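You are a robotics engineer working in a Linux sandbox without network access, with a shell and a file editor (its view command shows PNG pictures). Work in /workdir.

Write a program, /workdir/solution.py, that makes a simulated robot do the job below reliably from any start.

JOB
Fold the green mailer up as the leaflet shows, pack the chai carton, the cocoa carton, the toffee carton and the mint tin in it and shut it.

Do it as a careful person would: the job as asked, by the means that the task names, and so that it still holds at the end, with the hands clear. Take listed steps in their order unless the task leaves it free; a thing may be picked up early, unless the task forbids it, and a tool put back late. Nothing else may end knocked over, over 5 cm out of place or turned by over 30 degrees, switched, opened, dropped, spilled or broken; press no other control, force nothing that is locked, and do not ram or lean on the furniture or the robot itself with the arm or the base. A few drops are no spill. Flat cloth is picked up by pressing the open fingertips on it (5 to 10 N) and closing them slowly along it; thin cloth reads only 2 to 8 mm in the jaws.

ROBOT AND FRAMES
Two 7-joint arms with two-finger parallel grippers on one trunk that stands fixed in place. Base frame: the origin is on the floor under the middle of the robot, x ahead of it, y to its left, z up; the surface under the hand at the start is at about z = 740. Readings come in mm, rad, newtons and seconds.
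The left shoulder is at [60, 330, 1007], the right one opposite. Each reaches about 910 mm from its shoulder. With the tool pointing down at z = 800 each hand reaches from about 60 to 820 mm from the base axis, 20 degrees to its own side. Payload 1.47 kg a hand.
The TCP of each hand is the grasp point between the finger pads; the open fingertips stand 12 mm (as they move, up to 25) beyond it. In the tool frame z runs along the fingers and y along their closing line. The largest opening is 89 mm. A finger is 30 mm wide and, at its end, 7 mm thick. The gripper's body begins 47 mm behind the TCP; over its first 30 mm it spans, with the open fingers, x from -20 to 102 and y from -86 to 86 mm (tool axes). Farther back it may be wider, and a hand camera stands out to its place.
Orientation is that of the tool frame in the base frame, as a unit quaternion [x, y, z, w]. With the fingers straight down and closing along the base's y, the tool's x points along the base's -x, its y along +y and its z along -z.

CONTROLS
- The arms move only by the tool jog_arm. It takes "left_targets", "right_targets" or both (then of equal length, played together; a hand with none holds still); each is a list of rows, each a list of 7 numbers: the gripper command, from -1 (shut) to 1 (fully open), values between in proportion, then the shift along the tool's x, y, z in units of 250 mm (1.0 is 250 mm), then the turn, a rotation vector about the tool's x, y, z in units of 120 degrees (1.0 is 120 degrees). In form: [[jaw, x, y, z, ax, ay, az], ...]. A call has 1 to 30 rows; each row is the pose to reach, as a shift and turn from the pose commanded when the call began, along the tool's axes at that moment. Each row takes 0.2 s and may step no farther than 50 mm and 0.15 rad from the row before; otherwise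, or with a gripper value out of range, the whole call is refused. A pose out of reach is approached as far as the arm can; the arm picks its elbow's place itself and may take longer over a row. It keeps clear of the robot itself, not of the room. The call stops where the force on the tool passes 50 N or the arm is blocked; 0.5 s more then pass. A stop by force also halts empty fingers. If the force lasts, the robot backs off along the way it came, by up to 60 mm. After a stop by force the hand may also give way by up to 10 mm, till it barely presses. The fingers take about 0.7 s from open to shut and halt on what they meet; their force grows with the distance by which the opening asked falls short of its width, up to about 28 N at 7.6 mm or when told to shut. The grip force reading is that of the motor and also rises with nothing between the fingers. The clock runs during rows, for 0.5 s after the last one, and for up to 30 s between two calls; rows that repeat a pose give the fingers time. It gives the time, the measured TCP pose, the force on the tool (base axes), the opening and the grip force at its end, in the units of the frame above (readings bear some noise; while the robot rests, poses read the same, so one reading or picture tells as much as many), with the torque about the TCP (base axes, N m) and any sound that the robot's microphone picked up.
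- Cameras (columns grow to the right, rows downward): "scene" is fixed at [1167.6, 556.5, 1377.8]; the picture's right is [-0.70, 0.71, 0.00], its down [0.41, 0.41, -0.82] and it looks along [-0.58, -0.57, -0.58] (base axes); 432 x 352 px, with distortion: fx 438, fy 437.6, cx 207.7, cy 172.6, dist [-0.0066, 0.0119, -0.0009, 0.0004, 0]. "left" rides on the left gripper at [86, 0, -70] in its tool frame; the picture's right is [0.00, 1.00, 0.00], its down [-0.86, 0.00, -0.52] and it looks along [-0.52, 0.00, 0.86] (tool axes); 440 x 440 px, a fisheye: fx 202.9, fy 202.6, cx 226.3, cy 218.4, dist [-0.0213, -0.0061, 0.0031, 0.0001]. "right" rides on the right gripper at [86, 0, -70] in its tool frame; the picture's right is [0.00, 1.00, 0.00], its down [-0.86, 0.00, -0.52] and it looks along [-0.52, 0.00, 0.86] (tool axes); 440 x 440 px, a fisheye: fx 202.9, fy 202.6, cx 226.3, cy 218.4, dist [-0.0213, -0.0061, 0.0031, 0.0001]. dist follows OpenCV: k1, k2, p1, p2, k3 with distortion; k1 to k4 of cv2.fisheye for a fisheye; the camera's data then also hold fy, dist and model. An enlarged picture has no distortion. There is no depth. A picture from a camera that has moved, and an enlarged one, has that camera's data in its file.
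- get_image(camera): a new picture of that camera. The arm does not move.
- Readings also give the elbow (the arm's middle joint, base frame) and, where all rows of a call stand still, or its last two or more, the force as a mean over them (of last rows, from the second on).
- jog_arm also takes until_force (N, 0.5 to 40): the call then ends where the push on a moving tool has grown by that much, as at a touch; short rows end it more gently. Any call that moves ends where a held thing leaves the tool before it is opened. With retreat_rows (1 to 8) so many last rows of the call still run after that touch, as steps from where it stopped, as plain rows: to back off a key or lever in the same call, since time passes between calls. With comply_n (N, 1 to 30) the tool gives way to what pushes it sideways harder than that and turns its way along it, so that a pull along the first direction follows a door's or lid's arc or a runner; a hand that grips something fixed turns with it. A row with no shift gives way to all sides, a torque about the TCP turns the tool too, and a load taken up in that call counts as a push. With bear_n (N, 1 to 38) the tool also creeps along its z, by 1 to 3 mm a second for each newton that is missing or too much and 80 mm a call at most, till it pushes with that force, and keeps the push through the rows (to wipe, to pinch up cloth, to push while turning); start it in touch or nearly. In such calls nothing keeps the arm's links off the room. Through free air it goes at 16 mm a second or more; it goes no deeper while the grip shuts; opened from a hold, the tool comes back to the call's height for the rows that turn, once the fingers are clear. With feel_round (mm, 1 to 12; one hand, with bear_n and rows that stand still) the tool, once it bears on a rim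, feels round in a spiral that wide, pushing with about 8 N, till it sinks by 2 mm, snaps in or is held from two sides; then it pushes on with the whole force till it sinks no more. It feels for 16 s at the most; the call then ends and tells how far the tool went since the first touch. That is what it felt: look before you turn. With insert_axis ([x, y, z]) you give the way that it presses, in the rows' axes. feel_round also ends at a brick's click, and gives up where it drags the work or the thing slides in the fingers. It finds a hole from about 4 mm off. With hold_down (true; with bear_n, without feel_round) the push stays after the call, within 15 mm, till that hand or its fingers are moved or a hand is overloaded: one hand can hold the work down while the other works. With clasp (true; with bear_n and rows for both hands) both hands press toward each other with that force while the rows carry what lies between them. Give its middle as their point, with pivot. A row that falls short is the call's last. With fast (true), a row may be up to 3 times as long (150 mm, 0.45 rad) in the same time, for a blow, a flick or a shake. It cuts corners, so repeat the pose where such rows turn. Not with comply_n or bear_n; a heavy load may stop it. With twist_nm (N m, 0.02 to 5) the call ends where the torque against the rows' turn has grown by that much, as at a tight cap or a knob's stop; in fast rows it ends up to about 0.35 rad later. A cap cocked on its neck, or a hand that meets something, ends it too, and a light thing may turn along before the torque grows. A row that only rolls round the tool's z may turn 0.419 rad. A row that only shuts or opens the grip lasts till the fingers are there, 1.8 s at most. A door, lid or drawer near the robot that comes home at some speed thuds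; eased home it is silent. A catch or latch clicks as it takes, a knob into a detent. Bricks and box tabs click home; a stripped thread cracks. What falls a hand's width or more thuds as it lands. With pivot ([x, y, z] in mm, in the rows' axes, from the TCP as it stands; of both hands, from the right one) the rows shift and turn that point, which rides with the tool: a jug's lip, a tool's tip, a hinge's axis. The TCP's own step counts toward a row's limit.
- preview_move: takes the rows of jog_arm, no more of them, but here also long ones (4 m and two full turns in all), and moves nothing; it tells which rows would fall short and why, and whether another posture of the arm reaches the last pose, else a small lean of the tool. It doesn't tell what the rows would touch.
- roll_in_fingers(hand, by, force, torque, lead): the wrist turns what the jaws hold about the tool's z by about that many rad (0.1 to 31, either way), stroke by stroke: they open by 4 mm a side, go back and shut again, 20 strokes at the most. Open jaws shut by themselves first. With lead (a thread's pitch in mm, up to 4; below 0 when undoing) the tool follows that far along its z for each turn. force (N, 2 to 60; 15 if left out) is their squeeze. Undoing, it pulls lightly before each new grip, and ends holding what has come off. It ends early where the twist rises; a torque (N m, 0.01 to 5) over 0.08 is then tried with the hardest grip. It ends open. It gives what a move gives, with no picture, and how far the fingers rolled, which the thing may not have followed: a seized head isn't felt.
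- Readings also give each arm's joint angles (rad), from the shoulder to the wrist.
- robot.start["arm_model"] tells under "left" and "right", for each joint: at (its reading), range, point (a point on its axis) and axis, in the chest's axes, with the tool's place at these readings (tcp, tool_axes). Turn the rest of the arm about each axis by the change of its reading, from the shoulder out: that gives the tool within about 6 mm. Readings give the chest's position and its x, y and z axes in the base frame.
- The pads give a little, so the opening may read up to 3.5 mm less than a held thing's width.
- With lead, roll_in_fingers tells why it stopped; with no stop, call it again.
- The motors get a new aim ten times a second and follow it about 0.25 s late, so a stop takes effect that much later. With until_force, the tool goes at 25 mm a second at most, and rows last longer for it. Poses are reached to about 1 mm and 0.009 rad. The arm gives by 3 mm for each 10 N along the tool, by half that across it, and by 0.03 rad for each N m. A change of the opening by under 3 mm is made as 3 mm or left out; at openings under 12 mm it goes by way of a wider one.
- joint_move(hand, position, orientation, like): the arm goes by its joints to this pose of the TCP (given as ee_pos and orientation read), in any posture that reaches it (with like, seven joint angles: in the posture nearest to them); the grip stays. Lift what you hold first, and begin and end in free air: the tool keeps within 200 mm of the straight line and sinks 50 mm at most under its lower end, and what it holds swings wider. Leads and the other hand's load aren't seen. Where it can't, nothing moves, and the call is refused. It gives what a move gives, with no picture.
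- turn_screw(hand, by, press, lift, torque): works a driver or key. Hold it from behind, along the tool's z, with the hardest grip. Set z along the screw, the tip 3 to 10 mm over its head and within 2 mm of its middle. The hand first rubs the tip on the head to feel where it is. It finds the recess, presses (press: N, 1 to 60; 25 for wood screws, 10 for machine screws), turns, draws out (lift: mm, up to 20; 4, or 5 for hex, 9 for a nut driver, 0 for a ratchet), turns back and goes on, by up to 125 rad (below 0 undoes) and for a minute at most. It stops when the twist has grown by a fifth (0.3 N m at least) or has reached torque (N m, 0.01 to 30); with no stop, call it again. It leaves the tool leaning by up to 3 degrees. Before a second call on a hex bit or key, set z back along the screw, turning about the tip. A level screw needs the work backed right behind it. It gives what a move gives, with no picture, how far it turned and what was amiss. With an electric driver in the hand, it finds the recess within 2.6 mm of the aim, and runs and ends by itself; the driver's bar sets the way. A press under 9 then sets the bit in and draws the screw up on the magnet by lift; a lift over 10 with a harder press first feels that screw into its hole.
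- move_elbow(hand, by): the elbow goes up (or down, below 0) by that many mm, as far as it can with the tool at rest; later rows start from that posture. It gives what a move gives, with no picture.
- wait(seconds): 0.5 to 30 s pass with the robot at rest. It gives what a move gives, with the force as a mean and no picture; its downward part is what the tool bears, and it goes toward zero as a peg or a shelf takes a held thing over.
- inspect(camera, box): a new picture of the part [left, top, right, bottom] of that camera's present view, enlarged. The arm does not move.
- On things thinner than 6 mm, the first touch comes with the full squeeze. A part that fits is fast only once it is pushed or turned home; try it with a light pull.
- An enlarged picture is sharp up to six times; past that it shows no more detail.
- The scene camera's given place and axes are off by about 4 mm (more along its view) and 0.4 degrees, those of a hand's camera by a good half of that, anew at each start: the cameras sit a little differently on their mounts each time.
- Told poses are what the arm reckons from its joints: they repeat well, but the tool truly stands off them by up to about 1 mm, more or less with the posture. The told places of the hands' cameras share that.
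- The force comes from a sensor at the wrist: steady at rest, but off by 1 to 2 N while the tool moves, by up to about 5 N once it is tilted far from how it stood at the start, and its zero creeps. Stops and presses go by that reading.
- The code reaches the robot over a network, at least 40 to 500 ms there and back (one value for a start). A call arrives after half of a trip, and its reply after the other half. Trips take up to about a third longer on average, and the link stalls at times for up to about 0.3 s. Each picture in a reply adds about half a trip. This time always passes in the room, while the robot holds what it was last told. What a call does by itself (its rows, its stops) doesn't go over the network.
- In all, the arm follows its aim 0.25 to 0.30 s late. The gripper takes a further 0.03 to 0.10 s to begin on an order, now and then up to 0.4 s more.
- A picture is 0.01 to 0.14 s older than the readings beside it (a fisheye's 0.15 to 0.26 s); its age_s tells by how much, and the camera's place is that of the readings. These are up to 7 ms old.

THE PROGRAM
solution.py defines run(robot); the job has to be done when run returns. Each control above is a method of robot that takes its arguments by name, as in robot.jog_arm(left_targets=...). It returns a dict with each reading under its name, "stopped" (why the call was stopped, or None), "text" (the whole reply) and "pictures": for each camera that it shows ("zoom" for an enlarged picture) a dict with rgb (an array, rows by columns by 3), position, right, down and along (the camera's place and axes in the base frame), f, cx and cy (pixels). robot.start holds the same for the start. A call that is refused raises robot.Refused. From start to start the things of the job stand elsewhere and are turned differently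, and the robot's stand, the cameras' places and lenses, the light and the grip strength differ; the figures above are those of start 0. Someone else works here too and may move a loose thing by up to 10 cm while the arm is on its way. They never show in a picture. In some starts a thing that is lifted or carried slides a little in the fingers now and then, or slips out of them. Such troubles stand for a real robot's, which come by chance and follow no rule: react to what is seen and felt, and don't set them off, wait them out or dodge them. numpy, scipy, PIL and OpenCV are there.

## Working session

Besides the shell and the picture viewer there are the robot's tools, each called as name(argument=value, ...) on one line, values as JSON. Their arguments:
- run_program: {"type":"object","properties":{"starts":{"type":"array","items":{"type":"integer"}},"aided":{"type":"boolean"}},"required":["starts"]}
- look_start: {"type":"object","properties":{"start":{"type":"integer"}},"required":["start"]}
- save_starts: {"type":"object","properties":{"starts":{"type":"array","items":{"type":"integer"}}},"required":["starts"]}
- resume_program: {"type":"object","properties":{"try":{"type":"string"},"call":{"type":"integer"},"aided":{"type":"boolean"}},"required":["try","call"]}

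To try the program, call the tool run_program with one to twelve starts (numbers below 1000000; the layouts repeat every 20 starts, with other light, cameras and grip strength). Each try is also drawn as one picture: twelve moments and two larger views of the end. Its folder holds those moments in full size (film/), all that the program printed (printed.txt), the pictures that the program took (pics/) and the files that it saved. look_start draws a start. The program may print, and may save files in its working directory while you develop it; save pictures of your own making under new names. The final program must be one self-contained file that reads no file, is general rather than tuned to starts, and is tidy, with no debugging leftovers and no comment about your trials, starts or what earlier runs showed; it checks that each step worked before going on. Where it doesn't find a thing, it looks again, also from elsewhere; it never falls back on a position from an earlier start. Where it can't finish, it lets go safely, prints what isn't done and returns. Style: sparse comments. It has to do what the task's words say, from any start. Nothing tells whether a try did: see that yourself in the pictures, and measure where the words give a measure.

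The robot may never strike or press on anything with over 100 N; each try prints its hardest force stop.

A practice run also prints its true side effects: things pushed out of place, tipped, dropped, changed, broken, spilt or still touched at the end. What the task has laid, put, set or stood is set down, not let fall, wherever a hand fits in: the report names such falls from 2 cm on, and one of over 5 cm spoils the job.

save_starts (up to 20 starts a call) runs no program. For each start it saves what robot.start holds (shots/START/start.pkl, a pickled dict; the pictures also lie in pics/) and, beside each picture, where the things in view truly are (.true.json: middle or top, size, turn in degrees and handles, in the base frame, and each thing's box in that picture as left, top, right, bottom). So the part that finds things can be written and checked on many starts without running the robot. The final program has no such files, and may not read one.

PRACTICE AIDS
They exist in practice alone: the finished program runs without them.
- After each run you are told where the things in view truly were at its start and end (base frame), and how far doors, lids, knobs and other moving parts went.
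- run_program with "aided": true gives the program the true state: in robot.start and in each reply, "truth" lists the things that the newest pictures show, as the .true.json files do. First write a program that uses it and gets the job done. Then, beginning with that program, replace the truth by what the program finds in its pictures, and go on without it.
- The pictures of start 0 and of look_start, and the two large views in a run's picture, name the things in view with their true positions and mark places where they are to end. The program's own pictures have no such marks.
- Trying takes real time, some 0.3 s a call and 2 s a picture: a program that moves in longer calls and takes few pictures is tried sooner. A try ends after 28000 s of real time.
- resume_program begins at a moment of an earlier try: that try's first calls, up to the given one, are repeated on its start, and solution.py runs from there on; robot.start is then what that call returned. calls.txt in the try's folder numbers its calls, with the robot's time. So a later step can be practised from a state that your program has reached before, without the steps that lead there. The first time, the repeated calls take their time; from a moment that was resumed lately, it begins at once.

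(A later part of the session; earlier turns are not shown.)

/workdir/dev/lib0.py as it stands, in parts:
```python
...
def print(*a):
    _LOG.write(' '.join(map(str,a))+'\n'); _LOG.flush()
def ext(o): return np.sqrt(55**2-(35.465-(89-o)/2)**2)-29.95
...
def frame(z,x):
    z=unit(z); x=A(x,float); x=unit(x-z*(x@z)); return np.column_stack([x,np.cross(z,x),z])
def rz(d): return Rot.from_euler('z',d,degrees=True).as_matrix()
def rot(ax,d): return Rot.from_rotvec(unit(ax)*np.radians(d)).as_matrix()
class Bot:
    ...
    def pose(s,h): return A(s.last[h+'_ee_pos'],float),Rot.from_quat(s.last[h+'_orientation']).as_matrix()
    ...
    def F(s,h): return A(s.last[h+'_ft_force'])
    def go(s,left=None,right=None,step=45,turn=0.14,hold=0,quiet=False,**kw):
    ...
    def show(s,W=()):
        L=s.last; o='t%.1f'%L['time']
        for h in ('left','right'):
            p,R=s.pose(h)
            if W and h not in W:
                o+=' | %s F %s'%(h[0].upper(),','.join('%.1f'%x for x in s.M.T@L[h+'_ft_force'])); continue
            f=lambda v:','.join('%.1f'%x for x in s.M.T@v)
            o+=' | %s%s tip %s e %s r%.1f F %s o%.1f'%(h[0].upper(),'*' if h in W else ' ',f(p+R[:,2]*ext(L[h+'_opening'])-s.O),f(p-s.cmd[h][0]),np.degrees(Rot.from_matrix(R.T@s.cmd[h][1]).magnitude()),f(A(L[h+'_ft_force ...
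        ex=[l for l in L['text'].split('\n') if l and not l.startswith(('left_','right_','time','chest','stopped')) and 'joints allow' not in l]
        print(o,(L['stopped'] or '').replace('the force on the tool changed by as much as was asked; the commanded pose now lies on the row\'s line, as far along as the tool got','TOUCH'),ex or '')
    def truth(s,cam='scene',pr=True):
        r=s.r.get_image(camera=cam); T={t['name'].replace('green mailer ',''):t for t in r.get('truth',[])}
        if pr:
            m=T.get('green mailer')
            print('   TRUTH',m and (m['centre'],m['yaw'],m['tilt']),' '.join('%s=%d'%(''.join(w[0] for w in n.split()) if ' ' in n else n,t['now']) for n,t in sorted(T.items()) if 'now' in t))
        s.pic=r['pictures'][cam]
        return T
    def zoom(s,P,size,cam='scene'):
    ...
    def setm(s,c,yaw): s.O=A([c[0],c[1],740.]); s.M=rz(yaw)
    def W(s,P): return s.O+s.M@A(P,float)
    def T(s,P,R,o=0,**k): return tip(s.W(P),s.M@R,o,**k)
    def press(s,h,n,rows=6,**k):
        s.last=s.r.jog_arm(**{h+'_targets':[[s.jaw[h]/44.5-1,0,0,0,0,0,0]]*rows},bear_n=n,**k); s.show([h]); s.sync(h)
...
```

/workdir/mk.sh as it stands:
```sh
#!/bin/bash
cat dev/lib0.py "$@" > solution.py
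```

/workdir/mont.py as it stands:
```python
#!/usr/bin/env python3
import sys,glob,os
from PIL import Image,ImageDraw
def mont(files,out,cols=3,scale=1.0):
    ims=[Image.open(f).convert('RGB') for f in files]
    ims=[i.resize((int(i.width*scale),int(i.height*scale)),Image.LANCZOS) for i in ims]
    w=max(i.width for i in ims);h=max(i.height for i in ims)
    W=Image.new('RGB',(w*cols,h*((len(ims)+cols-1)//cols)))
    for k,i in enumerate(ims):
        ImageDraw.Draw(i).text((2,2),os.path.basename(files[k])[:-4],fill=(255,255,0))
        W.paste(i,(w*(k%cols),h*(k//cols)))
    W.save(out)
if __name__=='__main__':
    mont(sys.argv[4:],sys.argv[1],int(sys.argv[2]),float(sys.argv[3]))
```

run_program(starts=[0], aided=true)

```text
start 0: the program ran to its end; ended at 40 s after 29 calls; force stops 0; side effects: mailer is still touched; picture: runs/005_start0/film.png
truly, at the start (base frame, mm): green mailer middle [598.0, 99.0, 741.0], turned -169.0 degrees; chai carton middle [819.0, 47.0, 751.0], turned -152.0 degrees; green mailer inside top [599.0, 95.0, 743.0], turned -169.0 degrees; cocoa carton middle [753.0, -141.0, 750.0], turned -87.0 degrees; toffee carton middle [818.0, -46.0, 750.0], turned 98.0 degrees; mint tin middle [873.0, -157.0, 749.0], turned -69.0 degrees; leaflet middle [571.0, -339.0, 873.0], turned -180.0 degrees; green mailer right lid wing middle [532.0, -76.0, 741.0], turned to 0.0 degrees (shut 90.0, open 0.0); green mailer tuck flap middle [642.0, -131.0, 741.0], turned to -0.0 degrees (shut 90.0, open 0.0); green mailer lid middle [628.0, -57.0, 741.0], turned to -0.0 degrees (shut 90.0, open 0.0); green mailer right back ear middle [507.0, 1.0, 741.0], turned to 0.0 degrees (shut 90.0, open 0.0); green mailer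 right front ear middle [478.0, 157.0, 741.0], turned to -0.0 degrees (shut 90.0, open 0.0); green mailer right wall top middle [451.0, 71.0, 741.0], turned to -0.0 degrees (shut 90.0, open 0.0); green mailer right inner wall middle [420.0, 65.0, 741.0], turned to -0.0 degrees (shut 90.0, open 0.0); green mailer right outer wall middle [483.0, 77.0, 741.0], turned to -0.0 degrees (shut 90.0, open 0.0); green mailer back wall middle [613.0, 20.0, 741.0], turned to -0.0 degrees (shut 90.0, open 0.0)
truly, at the end (base frame, mm): green mailer middle [599.0, 96.0, 742.0], turned -169.0 degrees; chai carton middle [819.0, 47.0, 751.0], turned -152.0 degrees; green mailer inside top [600.0, 92.0, 743.0], turned -169.0 degrees; cocoa carton middle [753.0, -141.0, 750.0], turned -87.0 degrees; toffee carton middle [818.0, -46.0, 750.0], turned 98.0 degrees; mint tin middle [873.0, -157.0, 749.0], turned -69.0 degrees; green mailer back wall middle [615.0, 16.0, 741.0], turned to 0.0 degrees (shut 90.0, open 0.0); green mailer front wall middle [584.0, 174.0, 742.0], turned to -0.0 degrees (shut 90.0, open 0.0); green mailer right front ear middle [479.0, 153.0, 742.0], turned to 0.0 degrees (shut 90.0, open 0.0); green mailer left back ear middle [720.0, 39.0, 742.0], turned to 0.0 degrees (shut 90.0, open 0.0); green mailer right back ear middle [509.0, -3.0, 742.0], turned to 0.0 degrees (shut 90.0, open 0.0); green mailer lid middle [630.0, -61.0, 741.0], turned to -0.0 degrees (shut 90.0, open 0.0); green mailer left outer wall middle [714.0, 118.0, 742.0], turned to 0.0 degrees (shut 90.0, open 0.0); green mailer right outer wall middle [484.0, 73.0, 742.0], turned to 0.0 degrees (shut 90.0, open 0.0); green mailer left wall top middle [746.0, 124.0, 742.0], turned to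 -0.0 degrees (shut 90.0, open 0.0); green mailer right wall top middle [452.0, 67.0, 742.0], turned to -0.0 degrees (shut 90.0, open 0.0)
truly, parts that move: green mailer right lid wing turns from 90 (shut) to 0 (open) degrees: 0 at the start, 0 to 0 on the way, 0 at the end; green mailer tuck flap turns from 90 (shut) to 0 (open) degrees: -0 at the start, -0 to -0 on the way, -0 at the end; green mailer lid turns from 90 (shut) to 0 (open) degrees: -0 at the start, -0 to -0 on the way, -0 at the end; green mailer right back ear turns from 90 (shut) to 0 (open) degrees: 0 at the start, 0 to 0 on the way, 0 at the end; green mailer right front ear turns from 90 (shut) to 0 (open) degrees: -0 at the start, -0 to -0 on the way, 0 at the end; green mailer right wall top turns from 90 (shut) to 0 (open) degrees: -0 at the start, -0 to -0 on the way, -0 at the end; green mailer right inner wall turns from 90 (shut) to 0 (open) degrees: -0 at the start, -0 to -0 on the way, -0 at the end; green mailer right outer wall turns from 90 (shut) to 0 (open) degrees: -0 at the start, -0 to -0 on the way, 0 at the end
```

```bash
cd /workdir; d=$(ls -d runs/* | tail -1); cat $d/log.txt
```

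```text
{'stopped': None, 'text': 'every row is in reach', 'every row is in reach': '', 'truth': [{'name': 'green mailer', 'centre': [598.0, 99.0, 741.0], 'size': [176.0, 103.0, 3.0], 'yaw': -169.0, 'tilt': 0, 'foot_top_z': [740.0, 743.0]}, {'name': 'chai carton', 'centre': [819.0, 47.0, 751.0], 'size': [58.0, 40.0, 22.0], 'yaw': -152.0, 'tilt': 0, 'foot_top_z': [740.0, 762.0]}, {'name': 'green mailer inside', 'top': [599.0, 95.0, 743.0], 'size': [132.0, 76.0], 'yaw': -169.0}, {'name': 'cocoa carton', 'centre': [753.0, -141.0, 750.0], 'size': [60.0, 40.0, 20.0], 'yaw': -87.0, 'tilt': 0, 'foot_top_z': [740.0, 760.0]}, {'name': 'toffee carton', 'centre': [818.0, -46.0, 750.0], 'size': [55.0, 36.0, 20.0], 'yaw': 98.0, 'tilt': 0, 'foot_top_z': [740.0, 760.0]}, {'name': 'mint tin', 'centre': [873.0, -157.0, 749.0], 'size': [54.0, 36.0, 18.0], 'yaw': -69.0, 'tilt': 0, 'foot_top_z': [740.0, 758.0]}, {'name': 'leaflet', 'centre': [571.0, -339.0, 873.0], 'size': [420.0, 193.0, 265.0], 'yaw': -180.0, 'tilt': 0, 'foot_top_z': [740.0, 1005.0]}, {'name': 'green mailer right lid wing', 'centre': [532.0, -76.0, 741.0], 'handles': [[514.0, -90.0, 741.0]], 'moves': 'turns', 'axis': [-0.19, 0.98, 0.0], 'pivot': [552.0, -70.0, 741.0], 'now': 0.0, 'shut_open': [90.0, 0.0]}, {'name': 'green mailer tuck flap', 'centre': [642.0, -131.0, 741.0], 'handles': [[645.0, -148.0, 741.0]], 'moves': 'turns', 'axis': [-0.98, -0.19, 0.0], 'pivot': [637.0, -106.0, 741.0], 'now': -0.0, 'shut_open': [90.0, 0.0]}, {'name': 'green mailer lid', 'centre': [628.0, -57.0, 741.0], 'moves': 'turns', 'axis': [-0.98, -0.19, 0.0], 'pivot': [619.0, -8.0, 741.0], 'now': -0.0, 'shut_open': [90.0, 0.0]}, {'name': 'green mailer right back ear', 'centre': [507.0, 1.0, 741.0], 'handles': [[490.0, 2.0, 741.0]], 'moves': 'turns',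 'axis': [-0.19, 0.98, 0.0], 'pivot': [530.0, 4.0, 741.0], 'now': 0.0, 'shut_open': [90.0, 0.0]}, {'name': 'green mailer right front ear', 'centre': [478.0, 157.0, 741.0], 'handles': [[462.0, 150.0, 741.0]], 'moves': 'turns', 'axis': [-0.19, 0.98, 0.0], 'pivot': [500.0, 163.0, 741.0], 'now': -0.0, 'shut_open': [90.0, 0.0]}, {'name': 'green mailer right wall top', 'centre': [451.0, 71.0, 741.0], 'moves': 'turns', 'axis': [-0.19, 0.98, 0.0], 'pivot': [454.0, 72.0, 741.0], 'now': -0.0, 'shut_open': [90.0, 0.0]}, {'name': 'green mailer right inner wall', 'centre': [420.0, 65.0, 741.0], 'handles': [[400.0, 61.0, 741.0]], 'moves': 'turns', 'axis': [-0.19, 0.98, 0.0], 'pivot': [448.0, 71.0, 741.0], 'now': -0.0, 'shut_open': [90.0, 0.0]}, {'name': 'green mailer right outer wall', 'centre': [483.0, 77.0, 741.0], 'moves': 'turns', 'axis': [-0.19, 0.98, 0.0], 'pivot': [511.0, 83.0, 741.0], 'now': -0.0, 'shut_open': [90.0, 0.0]}, {'name': 'green mailer back wall', 'centre': [613.0, 20.0, 741.0], 'moves': 'turns', 'axis': [-0.98, -0.19, 0.0], 'pivot': [608.0, 49.0, 741.0], 'now': -0.0, 'shut_open': [90.0, 0.0]}], 'pictures': {}}
t2.5 | L* tip 40.1,-125.4,19.8 e 0.0,-0.3,-0.2 r0.3 F 0.2,0.4,0.3 o0.0 | R* tip 114.9,180.5,237.7 e 0.3,0.0,0.3 r0.1 F -0.1,0.1,0.2 o50.4  
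t8.1 | L  tip 40.2,-125.1,20.0 e 0.2,-0.1,-0.0 r0.1 F -0.0,-0.1,0.3 o0.0 | R  tip -0.2,59.7,119.6 e -0.1,-0.4,-0.5 r0.2 F -0.7,0.1,-0.3 o50.4  
t9.4 | L F -0.2,-0.4,0.1 | R* tip -0.6,32.5,16.8 e -0.5,1.0,0.4 r0.2 F -0.6,-0.3,-0.5 o50.4  
t11.8 | L F -0.2,-0.3,0.3 | R* tip -0.9,31.2,9.3 e -0.8,-0.3,3.9 r0.2 F 0.6,0.3,4.5 o50.4  
t12.7 | L* tip 40.1,-118.2,5.1 e 0.1,0.9,0.1 r0.1 F 0.0,0.0,0.2 o0.0 | R F 0.6,0.3,4.4  
t15.1 | L* tip 40.5,-118.1,-0.3 e 0.5,0.9,2.7 r0.1 F 0.0,0.2,0.5 o0.0 | R F -0.3,0.1,0.4 stopped in row 8 (left hand): TOUCH 
t16.1 | L* tip 40.4,-118.1,-0.3 e 0.4,0.9,-0.4 r0.1 F 0.1,-0.0,0.3 o0.0 | R F -0.6,-0.2,0.5  
t19.7 | L* tip 40.0,-111.7,2.2 e 0.0,-3.7,2.1 r0.1 F 0.7,-0.7,3.2 o0.0 | R F -0.9,0.2,0.0 stopped in row 15 (left hand): TOUCH 
y0 -111.68899783272435 0.09717726237649915
t20.7 | L* tip 39.8,-111.4,2.1 e -0.1,-0.7,2.0 r0.2 F -0.2,-1.3,3.4 o0.0 | R F -0.7,0.1,0.1  
t21.8 | L* tip 40.3,-110.9,4.0 e 0.3,-0.3,-0.1 r0.1 F 0.1,0.3,0.0 o0.0 | R F -0.5,0.1,-0.1  
t23.0 | L* tip 40.0,-110.0,8.2 e -0.0,0.2,0.2 r0.1 F -0.3,-0.0,-0.1 o0.0 | R F -0.5,0.2,0.0  
   TRUTH ([599.0, 96.0, 742.0], -169.0, 0) bw=0 fw=0 lbe=0 lfe=0 low=0 lwt=0 lid=0 rbe=0 rfe=0 row=0
t24.6 | L* tip 40.1,-108.7,14.5 e 0.1,0.1,-0.4 r0.1 F -0.1,0.1,0.0 o0.0 | R F -0.3,-0.0,-0.1  
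   TRUTH ([599.0, 96.0, 742.0], -169.0, 0) bw=0 fw=0 lbe=0 lfe=0 low=0 lwt=0 lid=0 rbe=0 rfe=0 row=0
t26.3 | L* tip 40.3,-106.8,21.2 e 0.3,-0.2,-0.3 r0.1 F 0.1,0.2,-0.2 o0.0 | R F -0.5,-0.1,-0.1  
   TRUTH ([599.0, 96.0, 742.0], -169.0, 0) bw=0 fw=0 lbe=0 lfe=0 low=0 lwt=0 lid=0 rbe=0 rfe=0 row=0
t27.9 | L* tip 40.4,-103.0,28.7 e 0.4,0.1,0.1 r0.1 F -0.1,-0.2,0.0 o0.0 | R F -0.6,0.0,-0.2  
   TRUTH ([599.0, 96.0, 742.0], -169.0, 0) bw=0 fw=0 lbe=0 low=0 lwt=0 lid=0 rbe=0 rfe=0 row=0 rwt=0
t29.7 | L* tip 39.9,-97.5,37.0 e -0.1,-0.1,0.3 r0.1 F -0.2,0.1,-0.2 o0.0 | R F -0.5,0.2,-0.1  
   TRUTH ([599.0, 96.0, 742.0], -169.0, 0) bw=0 fw=0 lbe=0 low=0 lwt=0 lid=0 rbe=0 rfe=0 row=0 rwt=0
t31.5 | L* tip 40.5,-90.0,43.7 e 0.5,0.4,-0.1 r0.1 F 0.2,0.1,0.2 o0.0 | R F -0.4,0.1,-0.3  
   TRUTH ([599.0, 96.0, 742.0], -169.0, 0) bw=0 fw=0 lbe=0 low=0 lwt=0 lid=0 rbe=0 rfe=0 row=0 rwt=0
t33.1 | L* tip 40.6,-129.8,49.6 e 0.6,0.2,-0.4 r0.1 F -0.6,-0.2,0.3 o0.0 | R F -0.5,0.6,-0.2  
   TRUTH ([599.0, 96.0, 742.0], -169.0, 0) bw=0 fw=0 lbe=0 low=0 lwt=0 lid=0 rbe=0 rfe=0 row=0 rwt=0
t39.3 | L  tip 40.0,-130.1,49.7 e 0.0,-0.0,-0.3 r0.1 F 0.0,0.0,0.4 o0.0 | R  tip -0.9,31.1,9.7 e -0.9,-0.4,4.3 r0.2 F -0.7,0.1,-0.1 o50.4  
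   TRUTH ([599.0, 96.0, 742.0], -169.0, 0) bw=0 fw=0 lbe=0 low=0 lwt=0 lid=0 rbe=0 rfe=0 row=0 rwt=0
```

```bash
cd /workdir && python3 - <<'E'
s=open('dev/lib0.py').read()
s=s.replace("        ex=[l for","""        T={t['name'].replace('green mailer ',''):t for t in L.get('truth',[])}; m=T.get('green mailer')
        if m: o+=' M %s %d t%d '%(','.join('%.0f'%v for v in s.M.T@(m['centre']-s.O)),m['yaw'],m['tilt'])
        o+=' '.join('%s=%d'%(''.join(w[0] for w in n.split()) if ' ' in n else n,t['now']) for n,t in sorted(T.items()) if 'now' in t and t['now'])
        ex=[l for""")
open('dev/lib0.py','w').write(s)
E
cat > dev/e2.py <<'E'
def run(robot):
    b=Bot(robot); T=b.T
    b.setm([598,99],-169)
    RR=rot([1,0,0],-15)@frame([0,0,-1],[0,1,0])
    RL=frame([0,0,-1],[1,0,0])
    b.go(left=[T([40,-135,150],RL),T([40,-135,20],RL)],right=[([520,-100,1000],None,50)])
    p,R,_=T([0,60,120],RR,50)
    b.last=robot.joint_move(hand='right',position=list(p),orientation=list(Rot.from_matrix(R).as_quat()))
    b.cmd['right']=(p,R); b.show()
    b.go(right=[T([0,45,5],RR,50,x=15)])
    b.press('right',15,hold_down=True)
    t=b.truth('left'); m=t['green mailer']; b.setm(m['centre'],m['yaw'])
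    for lean in (0,20,40):
        R=rot([1,0,0],lean)@RL; o=30; sg=np.sign(R[1,1]); yy=-sg*(o/2+6)
        print('LEAN',lean)
        def rep():
            p,Rm=b.pose('left'); print('      heel',(b.M.T@(p+Rm@[0,yy,ext(o)]-b.O)).round(1))
        b.go(left=[T([40,-122,10],R,o,y=yy)],hold=3)
        for z in (1,0,-1):
            b.go(left=[T([40,-122,z],R,o,y=yy)],step=3); rep()
        for y in (-117,-115.5,-114,-112.5,-111):
            b.go(left=[T([40,y,-1],R,o,y=yy)],step=2); rep()
        b.zoom(b.W([40,-110,5]),100)
        for z in (2,6,12,20):
            b.go(left=[T([40,-111+58-np.sqrt(58**2-z*z),z],R,o,y=yy)],step=2); rep()
        b.zoom(b.W([40,-110,15]),100)
        b.truth('left')
        b.go(left=[T([40,-130,20],R,o,y=yy)])
E
./mk.sh dev/e2.py
```

```text
(no output)
```

run_program(starts=[0], aided=true)

```text
start 0: the program ran to its end; ended at 66 s after 56 calls; force stops 0; side effects: mailer is still touched; picture: runs/006_start0/film.png
truly, at the start (base frame, mm): green mailer middle [598.0, 99.0, 741.0], turned -169.0 degrees; chai carton middle [819.0, 47.0, 751.0], turned -152.0 degrees; green mailer inside top [599.0, 95.0, 743.0], turned -169.0 degrees; cocoa carton middle [753.0, -141.0, 750.0], turned -87.0 degrees; toffee carton middle [818.0, -46.0, 750.0], turned 98.0 degrees; mint tin middle [873.0, -157.0, 749.0], turned -69.0 degrees; leaflet middle [571.0, -339.0, 873.0], turned -180.0 degrees; green mailer right lid wing middle [532.0, -76.0, 741.0], turned to 0.0 degrees (shut 90.0, open 0.0); green mailer tuck flap middle [642.0, -131.0, 741.0], turned to -0.0 degrees (shut 90.0, open 0.0); green mailer lid middle [628.0, -57.0, 741.0], turned to -0.0 degrees (shut 90.0, open 0.0); green mailer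 right back ear middle [507.0, 1.0, 741.0], turned to 0.0 degrees (shut 90.0, open 0.0); green mailer right front ear middle [478.0, 157.0, 741.0], turned to -0.0 degrees (shut 90.0, open 0.0); green mailer right wall top middle [451.0, 71.0, 741.0], turned to -0.0 degrees (shut 90.0, open 0.0); green mailer right inner wall middle [420.0, 65.0, 741.0], turned to -0.0 degrees (shut 90.0, open 0.0); green mailer right outer wall middle [483.0, 77.0, 741.0], turned to -0.0 degrees (shut 90.0, open 0.0); green mailer back wall middle [613.0, 20.0, 741.0], turned to -0.0 degrees (shut 90.0, open 0.0)
truly, at the end (base frame, mm): green mailer middle [600.0, 102.0, 741.0], turned -169.0 degrees; chai carton middle [819.0, 47.0, 751.0], turned -152.0 degrees; green mailer inside top [601.0, 98.0, 743.0], turned -169.0 degrees; cocoa carton middle [753.0, -141.0, 750.0], turned -87.0 degrees; toffee carton middle [818.0, -46.0, 750.0], turned 98.0 degrees; mint tin middle [873.0, -157.0, 749.0], turned -69.0 degrees; green mailer back wall middle [615.0, 23.0, 742.0], turned to 0.1 degrees (shut 90.0, open 0.0); green mailer front wall middle [586.0, 181.0, 742.0], turned to -0.0 degrees (shut 90.0, open 0.0); green mailer right front ear middle [480.0, 160.0, 742.0], turned to 0.0 degrees (shut 90.0, open 0.0); green mailer left back ear middle [721.0, 45.0, 742.0], turned to 0.0 degrees (shut 90.0, open 0.0); green mailer right back ear middle [510.0, 5.0, 742.0], turned to 0.0 degrees (shut 90.0, open 0.0); green mailer left outer wall middle [716.0, 124.0, 742.0], turned to 0.0 degrees (shut 90.0, open 0.0); green mailer lid middle [630.0, -54.0, 742.0], turned to -0.1 degrees (shut 90.0, open 0.0); green mailer right outer wall middle [485.0, 80.0, 742.0], turned to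 0.3 degrees (shut 90.0, open 0.0); green mailer left wall top middle [748.0, 130.0, 742.0], turned to -0.0 degrees (shut 90.0, open 0.0); green mailer right wall top middle [453.0, 74.0, 742.0], turned to -0.0 degrees (shut 90.0, open 0.0)
truly, parts that move: green mailer right lid wing turns from 90 (shut) to 0 (open) degrees: 0 at the start, 0 to 0 on the way, 0 at the end; green mailer tuck flap turns from 90 (shut) to 0 (open) degrees: -0 at the start, -0 to -0 on the way, -0 at the end; green mailer lid turns from 90 (shut) to 0 (open) degrees: -0 at the start, -0.1 to -0 on the way, -0.1 at the end; green mailer right back ear turns from 90 (shut) to 0 (open) degrees: 0 at the start, 0 to 0 on the way, 0 at the end; green mailer right front ear turns from 90 (shut) to 0 (open) degrees: -0 at the start, -0 to -0 on the way, 0 at the end; green mailer right wall top turns from 90 (shut) to 0 (open) degrees: -0 at the start, -0 to -0 on the way, -0 at the end; green mailer right inner wall turns from 90 (shut) to 0 (open) degrees: -0 at the start, -0 to -0 on the way, -0 at the end; green mailer right outer wall turns from 90 (shut) to 0 (open) degrees: -0 at the start, -0 to 0.4 on the way, 0.3 at the end
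```

```bash
cd /workdir; d=$(ls -d runs/* | tail -1); cat $d/log.txt | sed -E 's/tip [^ ]* //' | awk '/heel/{printf "%s",$0;next}{printf "\n%s",$0}'; python3 mont.py pics/m.png 3 1 $d/pics/*zoom.png
```

```text
t2.3 | L* e 0.2,0.7,-0.1 r0.4 F 0.2,0.4,0.0 o0.0 | R* tip 114.5,180.7,237.6 e -0.1,0.2,0.2 r0.1 F -0.0,0.4,0.1 o50.4 M 0,0,1 -169 t0   
t8.0 | L  e 0.2,0.6,-0.2 r0.1 F -0.2,-0.1,-0.1 o0.0 | R  tip -0.0,59.4,119.8 e -0.1,-0.7,-0.2 r0.2 F -0.3,0.2,-0.2 o50.4 M 0,0,1 -169 t0   
t9.5 | L F -0.1,-0.2,0.0 | R* e 0.4,0.1,-0.4 r0.1 F -0.5,0.2,-0.8 o50.0 M 0,0,1 -169 t0   
t11.4 | L F 0.1,-0.1,0.3 | R* e -2.9,-2.0,-2.2 r0.2 F 1.8,3.2,13.8 o49.0 M -2,-2,1 -169 t0 bw=0 lbe=0 lid=0 row=0  
   TRUTH ([600.0, 101.0, 741.0], -169.0, 0) bw=0 fw=0 lbe=0 low=0 lwt=0 lid=0 rbe=0 rfe=0 row=0 rwt=0
LEAN 0
t13.2 | L* e 0.6,0.5,-0.6 r0.2 F -0.2,-0.1,0.2 o29.9 | R F 1.8,3.0,13.8 M 0,0,1 -169 t0 bw=0 lbe=0 lid=0 row=0  
t14.6 | L* e 0.4,0.5,1.4 r0.1 F 0.4,-0.7,3.0 o29.9 | R F 2.0,2.9,13.9 M 0,0,1 -169 t0 bw=0 lbe=0 lid=0 row=0        heel [  40.4 -121.5    2.4]
t15.5 | L* e 0.3,1.2,2.4 r0.1 F 1.6,-0.0,5.1 o29.9 | R F 1.8,2.9,13.6 M 0,0,1 -169 t0 bw=0 lbe=0 lid=0 row=0        heel [  40.3 -120.8    2.3]
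t16.5 | L* e 0.2,1.2,3.4 r0.2 F 1.6,0.2,5.1 o29.9 | R F 2.0,2.9,13.8 M 0,0,1 -169 t0 bw=0 lid=0 row=0        heel [  40.2 -120.7    2.3]
t17.8 | L* e 0.3,0.3,2.0 r0.1 F 1.8,-1.1,4.6 o30.2 | R F 1.6,3.0,13.7 M 0,0,1 -169 t0 bw=0 lid=0 row=0        heel [  40.3 -116.7    1. ]
t18.8 | L* e 0.2,-0.9,2.1 r0.3 F 1.2,-2.2,4.2 o30.2 | R F 1.9,2.9,13.8 M 0,0,1 -169 t0 bw=0 lid=0 row=0        heel [  40.3 -116.5    1.1]
t19.7 | L* e -0.0,-1.8,2.6 r0.3 F 1.1,-3.6,5.4 o31.0 | R F 1.8,3.1,13.8 M 0,0,1 -169 t0 bw=0 lid=0 row=0        heel [  40.  -115.9    1.7]
t20.6 | L* e -0.5,-2.1,3.3 r0.4 F 3.0,-4.7,7.9 o31.0 | R F 1.5,3.1,13.5 M 0,0,1 -169 t0 bw=0 lid=0 row=0        heel [  39.6 -114.7    2.4]
t21.6 | L* e -0.8,-2.5,3.5 r0.4 F 1.7,-4.6,6.7 o31.0 | R F 1.7,2.8,13.9 M 0,0,1 -169 t0 bw=0 lid=0 row=0        heel [  39.3 -113.6    2.6]
t23.0 | L* e -0.5,0.4,1.0 r0.2 F -1.0,-0.8,2.1 o29.5 | R F 2.1,3.0,13.9 M 0,0,1 -169 t0 bw=0 lid=0 row=0        heel [  39.5 -110.6    3. ]
t24.4 | L* e 0.4,0.8,0.1 r0.2 F 0.1,-0.0,0.1 o29.9 | R F 1.9,2.8,13.8 M 0,0,1 -169 t0 bw=0 lid=0 row=0        heel [  40.4 -109.9    6.1]
t25.9 | L* e 0.7,0.6,0.2 r0.2 F -0.2,-0.1,0.0 o29.9 | R F 1.7,2.9,13.7 M 0,0,1 -169 t0 bw=0 lid=0 row=0        heel [  40.8 -109.2   12.2]
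t27.7 | L* e 0.4,0.7,0.8 r0.1 F -0.2,-0.2,0.1 o29.9 | R F 1.7,3.0,13.8 M 0,0,1 -169 t0 bw=0 lid=0 row=0        heel [  40.4 -106.8   20.8]
   TRUTH ([600.0, 101.0, 741.0], -169.0, 0) bw=0 fw=0 lbe=0 lfe=0 low=0 lid=0 rbe=0 rfe=0 row=0 rwt=0
t29.3 | L* e 0.7,0.3,0.3 r0.1 F -0.2,0.0,0.2 o29.9 | R F 2.1,3.1,14.1 M 0,0,1 -169 t0 bw=0 lid=0 row=0  
LEAN 20
t31.2 | L* e 0.7,0.6,0.3 r0.2 F -0.1,0.2,0.2 o29.9 | R F 2.2,3.1,14.1 M -0,-1,1 -169 t0 bw=0 lid=0 row=0  
t32.6 | L* e 0.5,0.7,-0.0 r0.1 F -0.2,0.2,0.3 o29.9 | R F 2.4,3.2,14.3 M -0,-1,1 -169 t0 bw=0 lid=0 row=0        heel [  40.5 -121.3    1. ]
t33.5 | L* e 0.8,1.3,0.4 r0.1 F 0.2,0.5,0.2 o29.9 | R F 1.6,2.9,13.9 M -0,-1,1 -169 t0 bw=0 lid=0 row=0        heel [  40.8 -120.7    0.4]
t34.5 | L* e 0.3,0.5,0.7 r0.2 F 0.7,0.5,1.1 o29.9 | R F 2.1,3.1,14.1 M -0,-1,1 -169 t0 bw=0 lid=0 row=0        heel [  40.3 -121.4   -0.3]
t35.8 | L* e 0.2,0.2,0.8 r0.1 F 0.8,-1.5,2.7 o29.9 | R F 1.7,2.8,13.9 M -0,-1,1 -169 t0 bw=0 lid=0 row=0        heel [  40.2 -116.8   -0.2]
t36.8 | L* e 0.5,0.2,0.7 r0.1 F 1.0,-1.6,2.8 o29.9 | R F 2.0,3.0,14.2 M -0,-1,1 -169 t0 bw=0 lid=0 row=0        heel [  40.5 -115.4   -0.3]
t37.7 | L* e 0.5,-0.9,0.7 r0.3 F 0.7,-3.6,3.2 o30.2 | R F 2.0,3.0,14.1 M -0,-1,1 -169 t0 bw=0 lid=0 row=0        heel [  40.5 -115.    -0.3]
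t38.7 | L* e -0.1,-1.2,1.9 r0.3 F 2.1,-3.8,6.6 o30.2 | R F 1.5,3.1,13.9 M -0,-1,1 -169 t0 bw=0 lid=0 row=0        heel [  39.9 -113.8    0.9]
t39.6 | L* e -0.7,-1.5,2.6 r0.3 F 1.0,-3.9,5.5 o30.2 | R F 1.5,2.8,13.5 M -0,-1,1 -169 t0 bw=0 lid=0 row=0        heel [  39.3 -112.6    1.6]
t41.0 | L* e 1.1,1.0,0.7 r0.1 F 0.1,0.2,0.6 o29.9 | R F 1.7,2.7,14.0 M -0,-1,1 -169 t0 bw=0 lid=0 row=0        heel [  41.1 -109.9    2.7]
t42.5 | L* e 0.9,0.3,0.1 r0.1 F -0.4,-0.0,-0.1 o29.9 | R F 1.3,2.9,13.6 M -0,-1,1 -169 t0 bw=0 lid=0 row=0        heel [  40.9 -110.4    6.1]
t44.0 | L* e -0.1,0.7,0.3 r0.2 F -0.4,0.1,-0.1 o29.9 | R F 1.6,2.8,13.8 M -0,-1,1 -169 t0 bw=0 lid=0 row=0        heel [  39.9 -109.    12.3]
t45.8 | L* e 0.4,-0.1,0.4 r0.2 F 0.1,-0.1,-0.2 o29.9 | R F 1.4,2.6,13.8 M -0,-1,1 -169 t0 bw=0 lid=0 row=0        heel [  40.4 -107.5   20.4]
   TRUTH ([600.0, 102.0, 741.0], -169.0, 0) bw=0 fw=0 lbe=0 low=0 lwt=0 lid=0 rbe=0 rfe=0 row=0 rwt=0
t47.4 | L* e 0.9,1.7,0.6 r0.2 F -0.0,0.5,-0.3 o29.9 | R F 3.4,3.1,15.7 M -0,-1,1 -169 t0 bw=0 lid=0 row=0  
LEAN 40
t49.4 | L* e 0.3,0.5,0.8 r0.3 F -0.3,0.2,-0.1 o29.9 | R F 2.8,3.3,15.3 M -0,-1,1 -169 t0 bw=0 lid=0 row=0  
t50.7 | L* e 0.1,0.3,-0.1 r0.3 F -0.2,0.6,0.2 o29.9 | R F 2.4,3.4,15.3 M -0,-1,1 -169 t0 bw=0 lid=0 row=0        heel [  40.  -121.8    0.9]
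t51.6 | L* e 0.8,0.6,0.2 r0.3 F -0.2,0.1,-0.1 o29.9 | R F 2.4,3.2,15.1 M -0,-1,1 -169 t0 bw=0 lid=0 row=0        heel [  40.8 -121.5    0.2]
t52.6 | L* e 1.0,0.8,0.9 r0.1 F -0.8,0.2,0.6 o29.9 | R F 2.1,3.0,14.7 M -0,-1,1 -169 t0 bw=0 lid=0 row=0        heel [ 4.100e+01 -1.213e+02 -1.000e-01]
t54.0 | L* e 0.1,-0.0,0.7 r0.2 F 0.4,-1.3,2.3 o29.9 | R F 2.5,3.3,15.2 M -0,-1,1 -169 t0 bw=0 lid=0 row=0        heel [  40.1 -117.1   -0.3]
t54.9 | L* e 0.3,0.8,0.8 r0.2 F 0.6,-1.4,2.7 o29.9 | R F 2.3,3.3,15.1 M -0,-1,1 -169 t0 bw=0 lid=0 row=0        heel [  40.3 -114.8   -0.2]
t55.8 | L* e 0.4,-0.3,0.8 r0.2 F -0.4,-1.6,2.6 o29.9 | R F 2.3,3.0,15.0 M -0,-1,1 -169 t0 bw=0 lid=0 row=0        heel [  40.3 -114.4   -0.2]
t56.8 | L* e 0.2,-0.7,0.9 r0.2 F 0.6,-2.5,3.4 o29.9 | R F 2.3,3.1,15.2 M -0,-1,1 -169 t0 bw=0 lid=0 row=0        heel [ 4.020e+01 -1.133e+02 -1.000e-01]
t57.7 | L* e -0.1,-0.8,1.3 r0.2 F 0.0,-1.9,3.4 o29.9 | R F 2.7,3.2,15.4 M -0,-1,1 -169 t0 bw=0 lid=0 row=0        heel [  39.9 -111.9    0.3]
t59.1 | L* e 0.6,0.9,0.7 r0.2 F -0.7,0.8,1.0 o29.5 | R F 2.6,3.3,15.6 M -0,-1,1 -169 t0 bw=0 lid=0 row=0        heel [  40.6 -110.2    2.7]
t60.5 | L* e 0.6,0.2,-0.0 r0.3 F -0.2,0.0,0.1 o29.9 | R F 2.2,3.0,15.3 M -0,-1,1 -169 t0 bw=0 lid=0 row=0        heel [  40.5 -110.6    6. ]
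t62.0 | L* e 0.3,0.9,0.6 r0.3 F -0.2,-0.1,-0.3 o29.9 | R F 2.2,3.0,15.3 M -0,-1,1 -169 t0 bw=0 lid=0 row=0        heel [  40.2 -109.    12.6]
t63.8 | L* e 0.3,0.3,0.4 r0.3 F -0.2,0.4,-0.2 o29.9 | R F 2.2,2.7,15.1 M -0,-1,1 -169 t0 bw=0 lid=0 row=0        heel [  40.3 -107.3   20.4]
   TRUTH ([600.0, 102.0, 741.0], -169.0, 0) bw=0 fw=0 lbe=0 low=0 lwt=0 lid=0 rbe=0 rfe=0 row=0 rwt=0
t65.5 | L* e 0.8,0.2,-0.0 r0.3 F -0.2,0.4,-0.1 o29.9 | R F 1.8,2.2,15.1 M -0,-1,1 -169 t0 bw=0 lid=0 row=0  
```

View /workdir/pics/m.png

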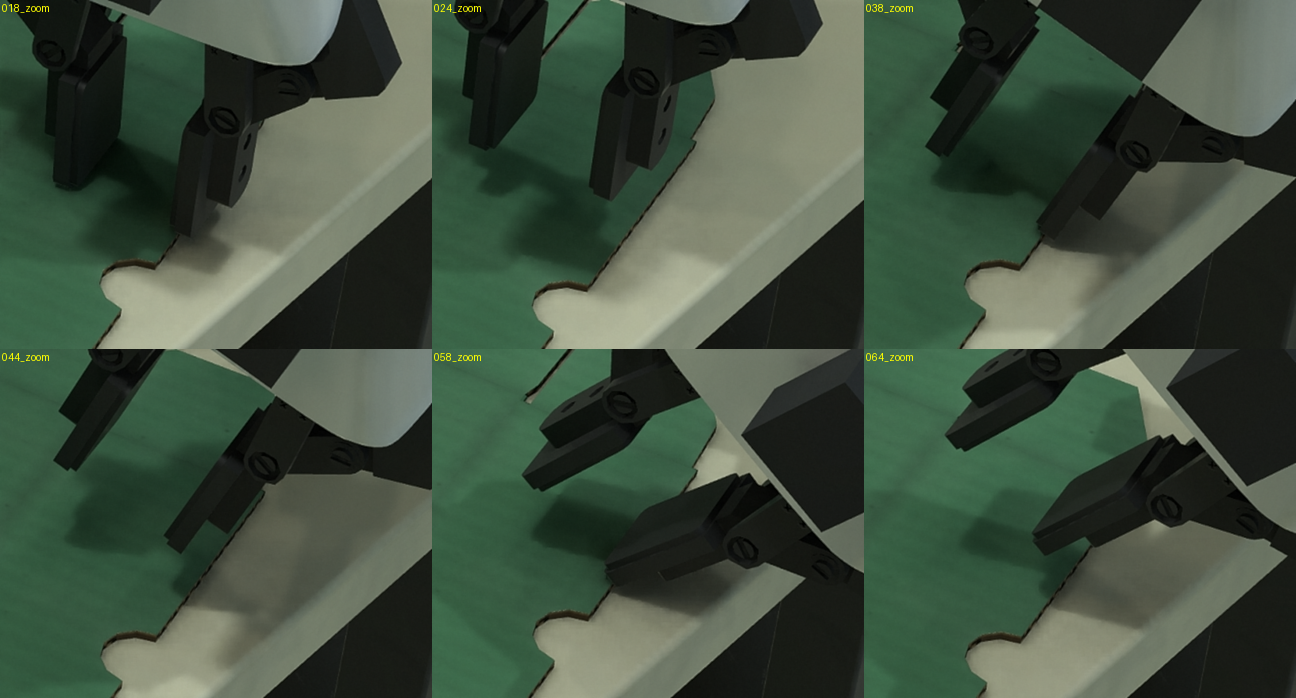

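```bash
cd /workdir && sed -i "s/'%s=%d'%(''.join(w\[0\] for w in n.split()) if ' ' in n else n,t\['now'\]) for n,t in sorted(T.items()) if 'now' in t and t\['now'\]/'%s=%.0f'%(''.join(w[0] for w in n.split()) if ' ' in n else n,t['now']) for n,t in sorted(T.items()) if 'now' in t and abs(t['now'])>0.6/" dev/lib0.py && cat > dev/e2.py <<'E'
def run(robot):
    b=Bot(robot); T=b.T
    b.setm([598,99],-169)
    RR=rot([1,0,0],-15)@frame([0,0,-1],[0,1,0])
    RL=frame([0,0,-1],[1,0,0])
    b.go(left=[T([40,-135,150],RL),T([40,-135,20],RL)],right=[([520,-100,1000],None,50)])
    p,R,_=T([0,60,120],RR,50)
    b.last=robot.joint_move(hand='right',position=list(p),orientation=list(Rot.from_matrix(R).as_quat()))
    b.cmd['right']=(p,R); b.show()
    b.go(right=[T([0,45,5],RR,50,x=15)])
    b.press('right',10,hold_down=True,insert_axis=list(b.cmd['right'][1].T@[0,0,-1]))
    t=b.truth('left'); m=t['green mailer']; b.setm(m['centre'],m['yaw'])
    for name,R,kw,f in (('flat',RL,dict(y=-6),1.2),('flat',RL,dict(y=-6),2.2),('narrow',rz(-90)@RL,dict(x=-16),1.5)):
        print('TEST',name,f)
        def rep():
            p,Rm=b.pose('left'); print('      heel',(b.M.T@(p+Rm@[kw.get('x',0),kw.get('y',0),ext(0)]-b.O)).round(1).tolist())
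        b.go(left=[T([40,-116,10],R,**kw)],quiet=1)
        b.go(left=[T([40,-113,0.2],R,**kw)],step=3,quiet=1)
        for y in np.arange(-111,-105,.6):
            b.go(left=[T([40,y,0.2],R,**kw)],step=2); rep()
            if (b.M.T@b.F('left'))[1]<-f: break
        for z in (2,5,10,18):
            b.go(left=[T([40,y+58-np.sqrt(58**2-z*z),z],R,**kw)],step=2); rep()
        b.zoom(b.W([40,-110,15]),100)
        b.go(left=[T([40,-130,20],R,**kw)])
E
./mk.sh dev/e2.py
```

```text
(no output)
```

run_program(starts=[0], aided=true)

```text
start 0: the program ran to its end; ended at 63 s after 49 calls; force stops 0; side effects: mailer is still touched; picture: runs/007_start0/film.png
truly, at the start (base frame, mm): green mailer middle [598.0, 99.0, 741.0], turned -169.0 degrees; chai carton middle [819.0, 47.0, 751.0], turned -152.0 degrees; green mailer inside top [599.0, 95.0, 743.0], turned -169.0 degrees; cocoa carton middle [753.0, -141.0, 750.0], turned -87.0 degrees; toffee carton middle [818.0, -46.0, 750.0], turned 98.0 degrees; mint tin middle [873.0, -157.0, 749.0], turned -69.0 degrees; leaflet middle [571.0, -339.0, 873.0], turned -180.0 degrees; green mailer right lid wing middle [532.0, -76.0, 741.0], turned to 0.0 degrees (shut 90.0, open 0.0); green mailer tuck flap middle [642.0, -131.0, 741.0], turned to -0.0 degrees (shut 90.0, open 0.0); green mailer lid middle [628.0, -57.0, 741.0], turned to -0.0 degrees (shut 90.0, open 0.0); green mailer right back ear middle [507.0, 1.0, 741.0], turned to 0.0 degrees (shut 90.0, open 0.0); green mailer right front ear middle [478.0, 157.0, 741.0], turned to -0.0 degrees (shut 90.0, open 0.0); green mailer right wall top middle [451.0, 71.0, 741.0], turned to -0.0 degrees (shut 90.0, open 0.0); green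 mailer right inner wall middle [420.0, 65.0, 741.0], turned to -0.0 degrees (shut 90.0, open 0.0); green mailer right outer wall middle [483.0, 77.0, 741.0], turned to -0.0 degrees (shut 90.0, open 0.0); green mailer back wall middle [613.0, 20.0, 741.0], turned to -0.0 degrees (shut 90.0, open 0.0)
truly, at the end (base frame, mm): green mailer middle [602.0, 101.0, 741.0], turned -169.0 degrees; chai carton middle [819.0, 47.0, 751.0], turned -152.0 degrees; green mailer inside top [603.0, 97.0, 743.0], turned -169.0 degrees; cocoa carton middle [753.0, -141.0, 750.0], turned -87.0 degrees; toffee carton middle [818.0, -46.0, 750.0], turned 98.0 degrees; mint tin middle [873.0, -157.0, 749.0], turned -69.0 degrees; green mailer back wall middle [617.0, 22.0, 741.0], turned to 0.0 degrees (shut 90.0, open 0.0); green mailer front wall middle [587.0, 180.0, 742.0], turned to -0.0 degrees (shut 90.0, open 0.0); green mailer right front ear middle [482.0, 159.0, 742.0], turned to 0.0 degrees (shut 90.0, open 0.0); green mailer right back ear middle [511.0, 3.0, 742.0], turned to 0.0 degrees (shut 90.0, open 0.0); green mailer left back ear middle [722.0, 43.0, 742.0], turned to 0.0 degrees (shut 90.0, open 0.0); green mailer right outer wall middle [487.0, 79.0, 742.0], turned to 0.1 degrees (shut 90.0, open 0.0); green mailer lid middle [632.0, -56.0, 742.0], turned to -0.0 degrees (shut 90.0, open 0.0); green mailer left outer wall middle [717.0, 123.0, 742.0], turned to 0.0 degrees (shut 90.0, open 0.0); green mailer right wall top middle [455.0, 73.0, 742.0], turned to -0.0 degrees (shut 90.0, open 0.0); green mailer left wall top middle [749.0, 129.0, 742.0], turned to -0.0 degrees (shut 90.0, open 0.0)
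truly, parts that move: green mailer right lid wing turns from 90 (shut) to 0 (open) degrees: 0 at the start, 0 to 0 on the way, 0 at the end; green mailer tuck flap turns from 90 (shut) to 0 (open) degrees: -0 at the start, -0 to -0 on the way, -0 at the end; green mailer lid turns from 90 (shut) to 0 (open) degrees: -0 at the start, -0 to -0 on the way, -0 at the end; green mailer right back ear turns from 90 (shut) to 0 (open) degrees: 0 at the start, 0 to 0 on the way, 0 at the end; green mailer right front ear turns from 90 (shut) to 0 (open) degrees: -0 at the start, -0 to -0 on the way, 0 at the end; green mailer right wall top turns from 90 (shut) to 0 (open) degrees: -0 at the start, -0 to -0 on the way, -0 at the end; green mailer right inner wall turns from 90 (shut) to 0 (open) degrees: -0 at the start, -0 to -0 on the way, -0 at the end; green mailer right outer wall turns from 90 (shut) to 0 (open) degrees: -0 at the start, -0 to 0.1 on the way, 0.1 at the end
```

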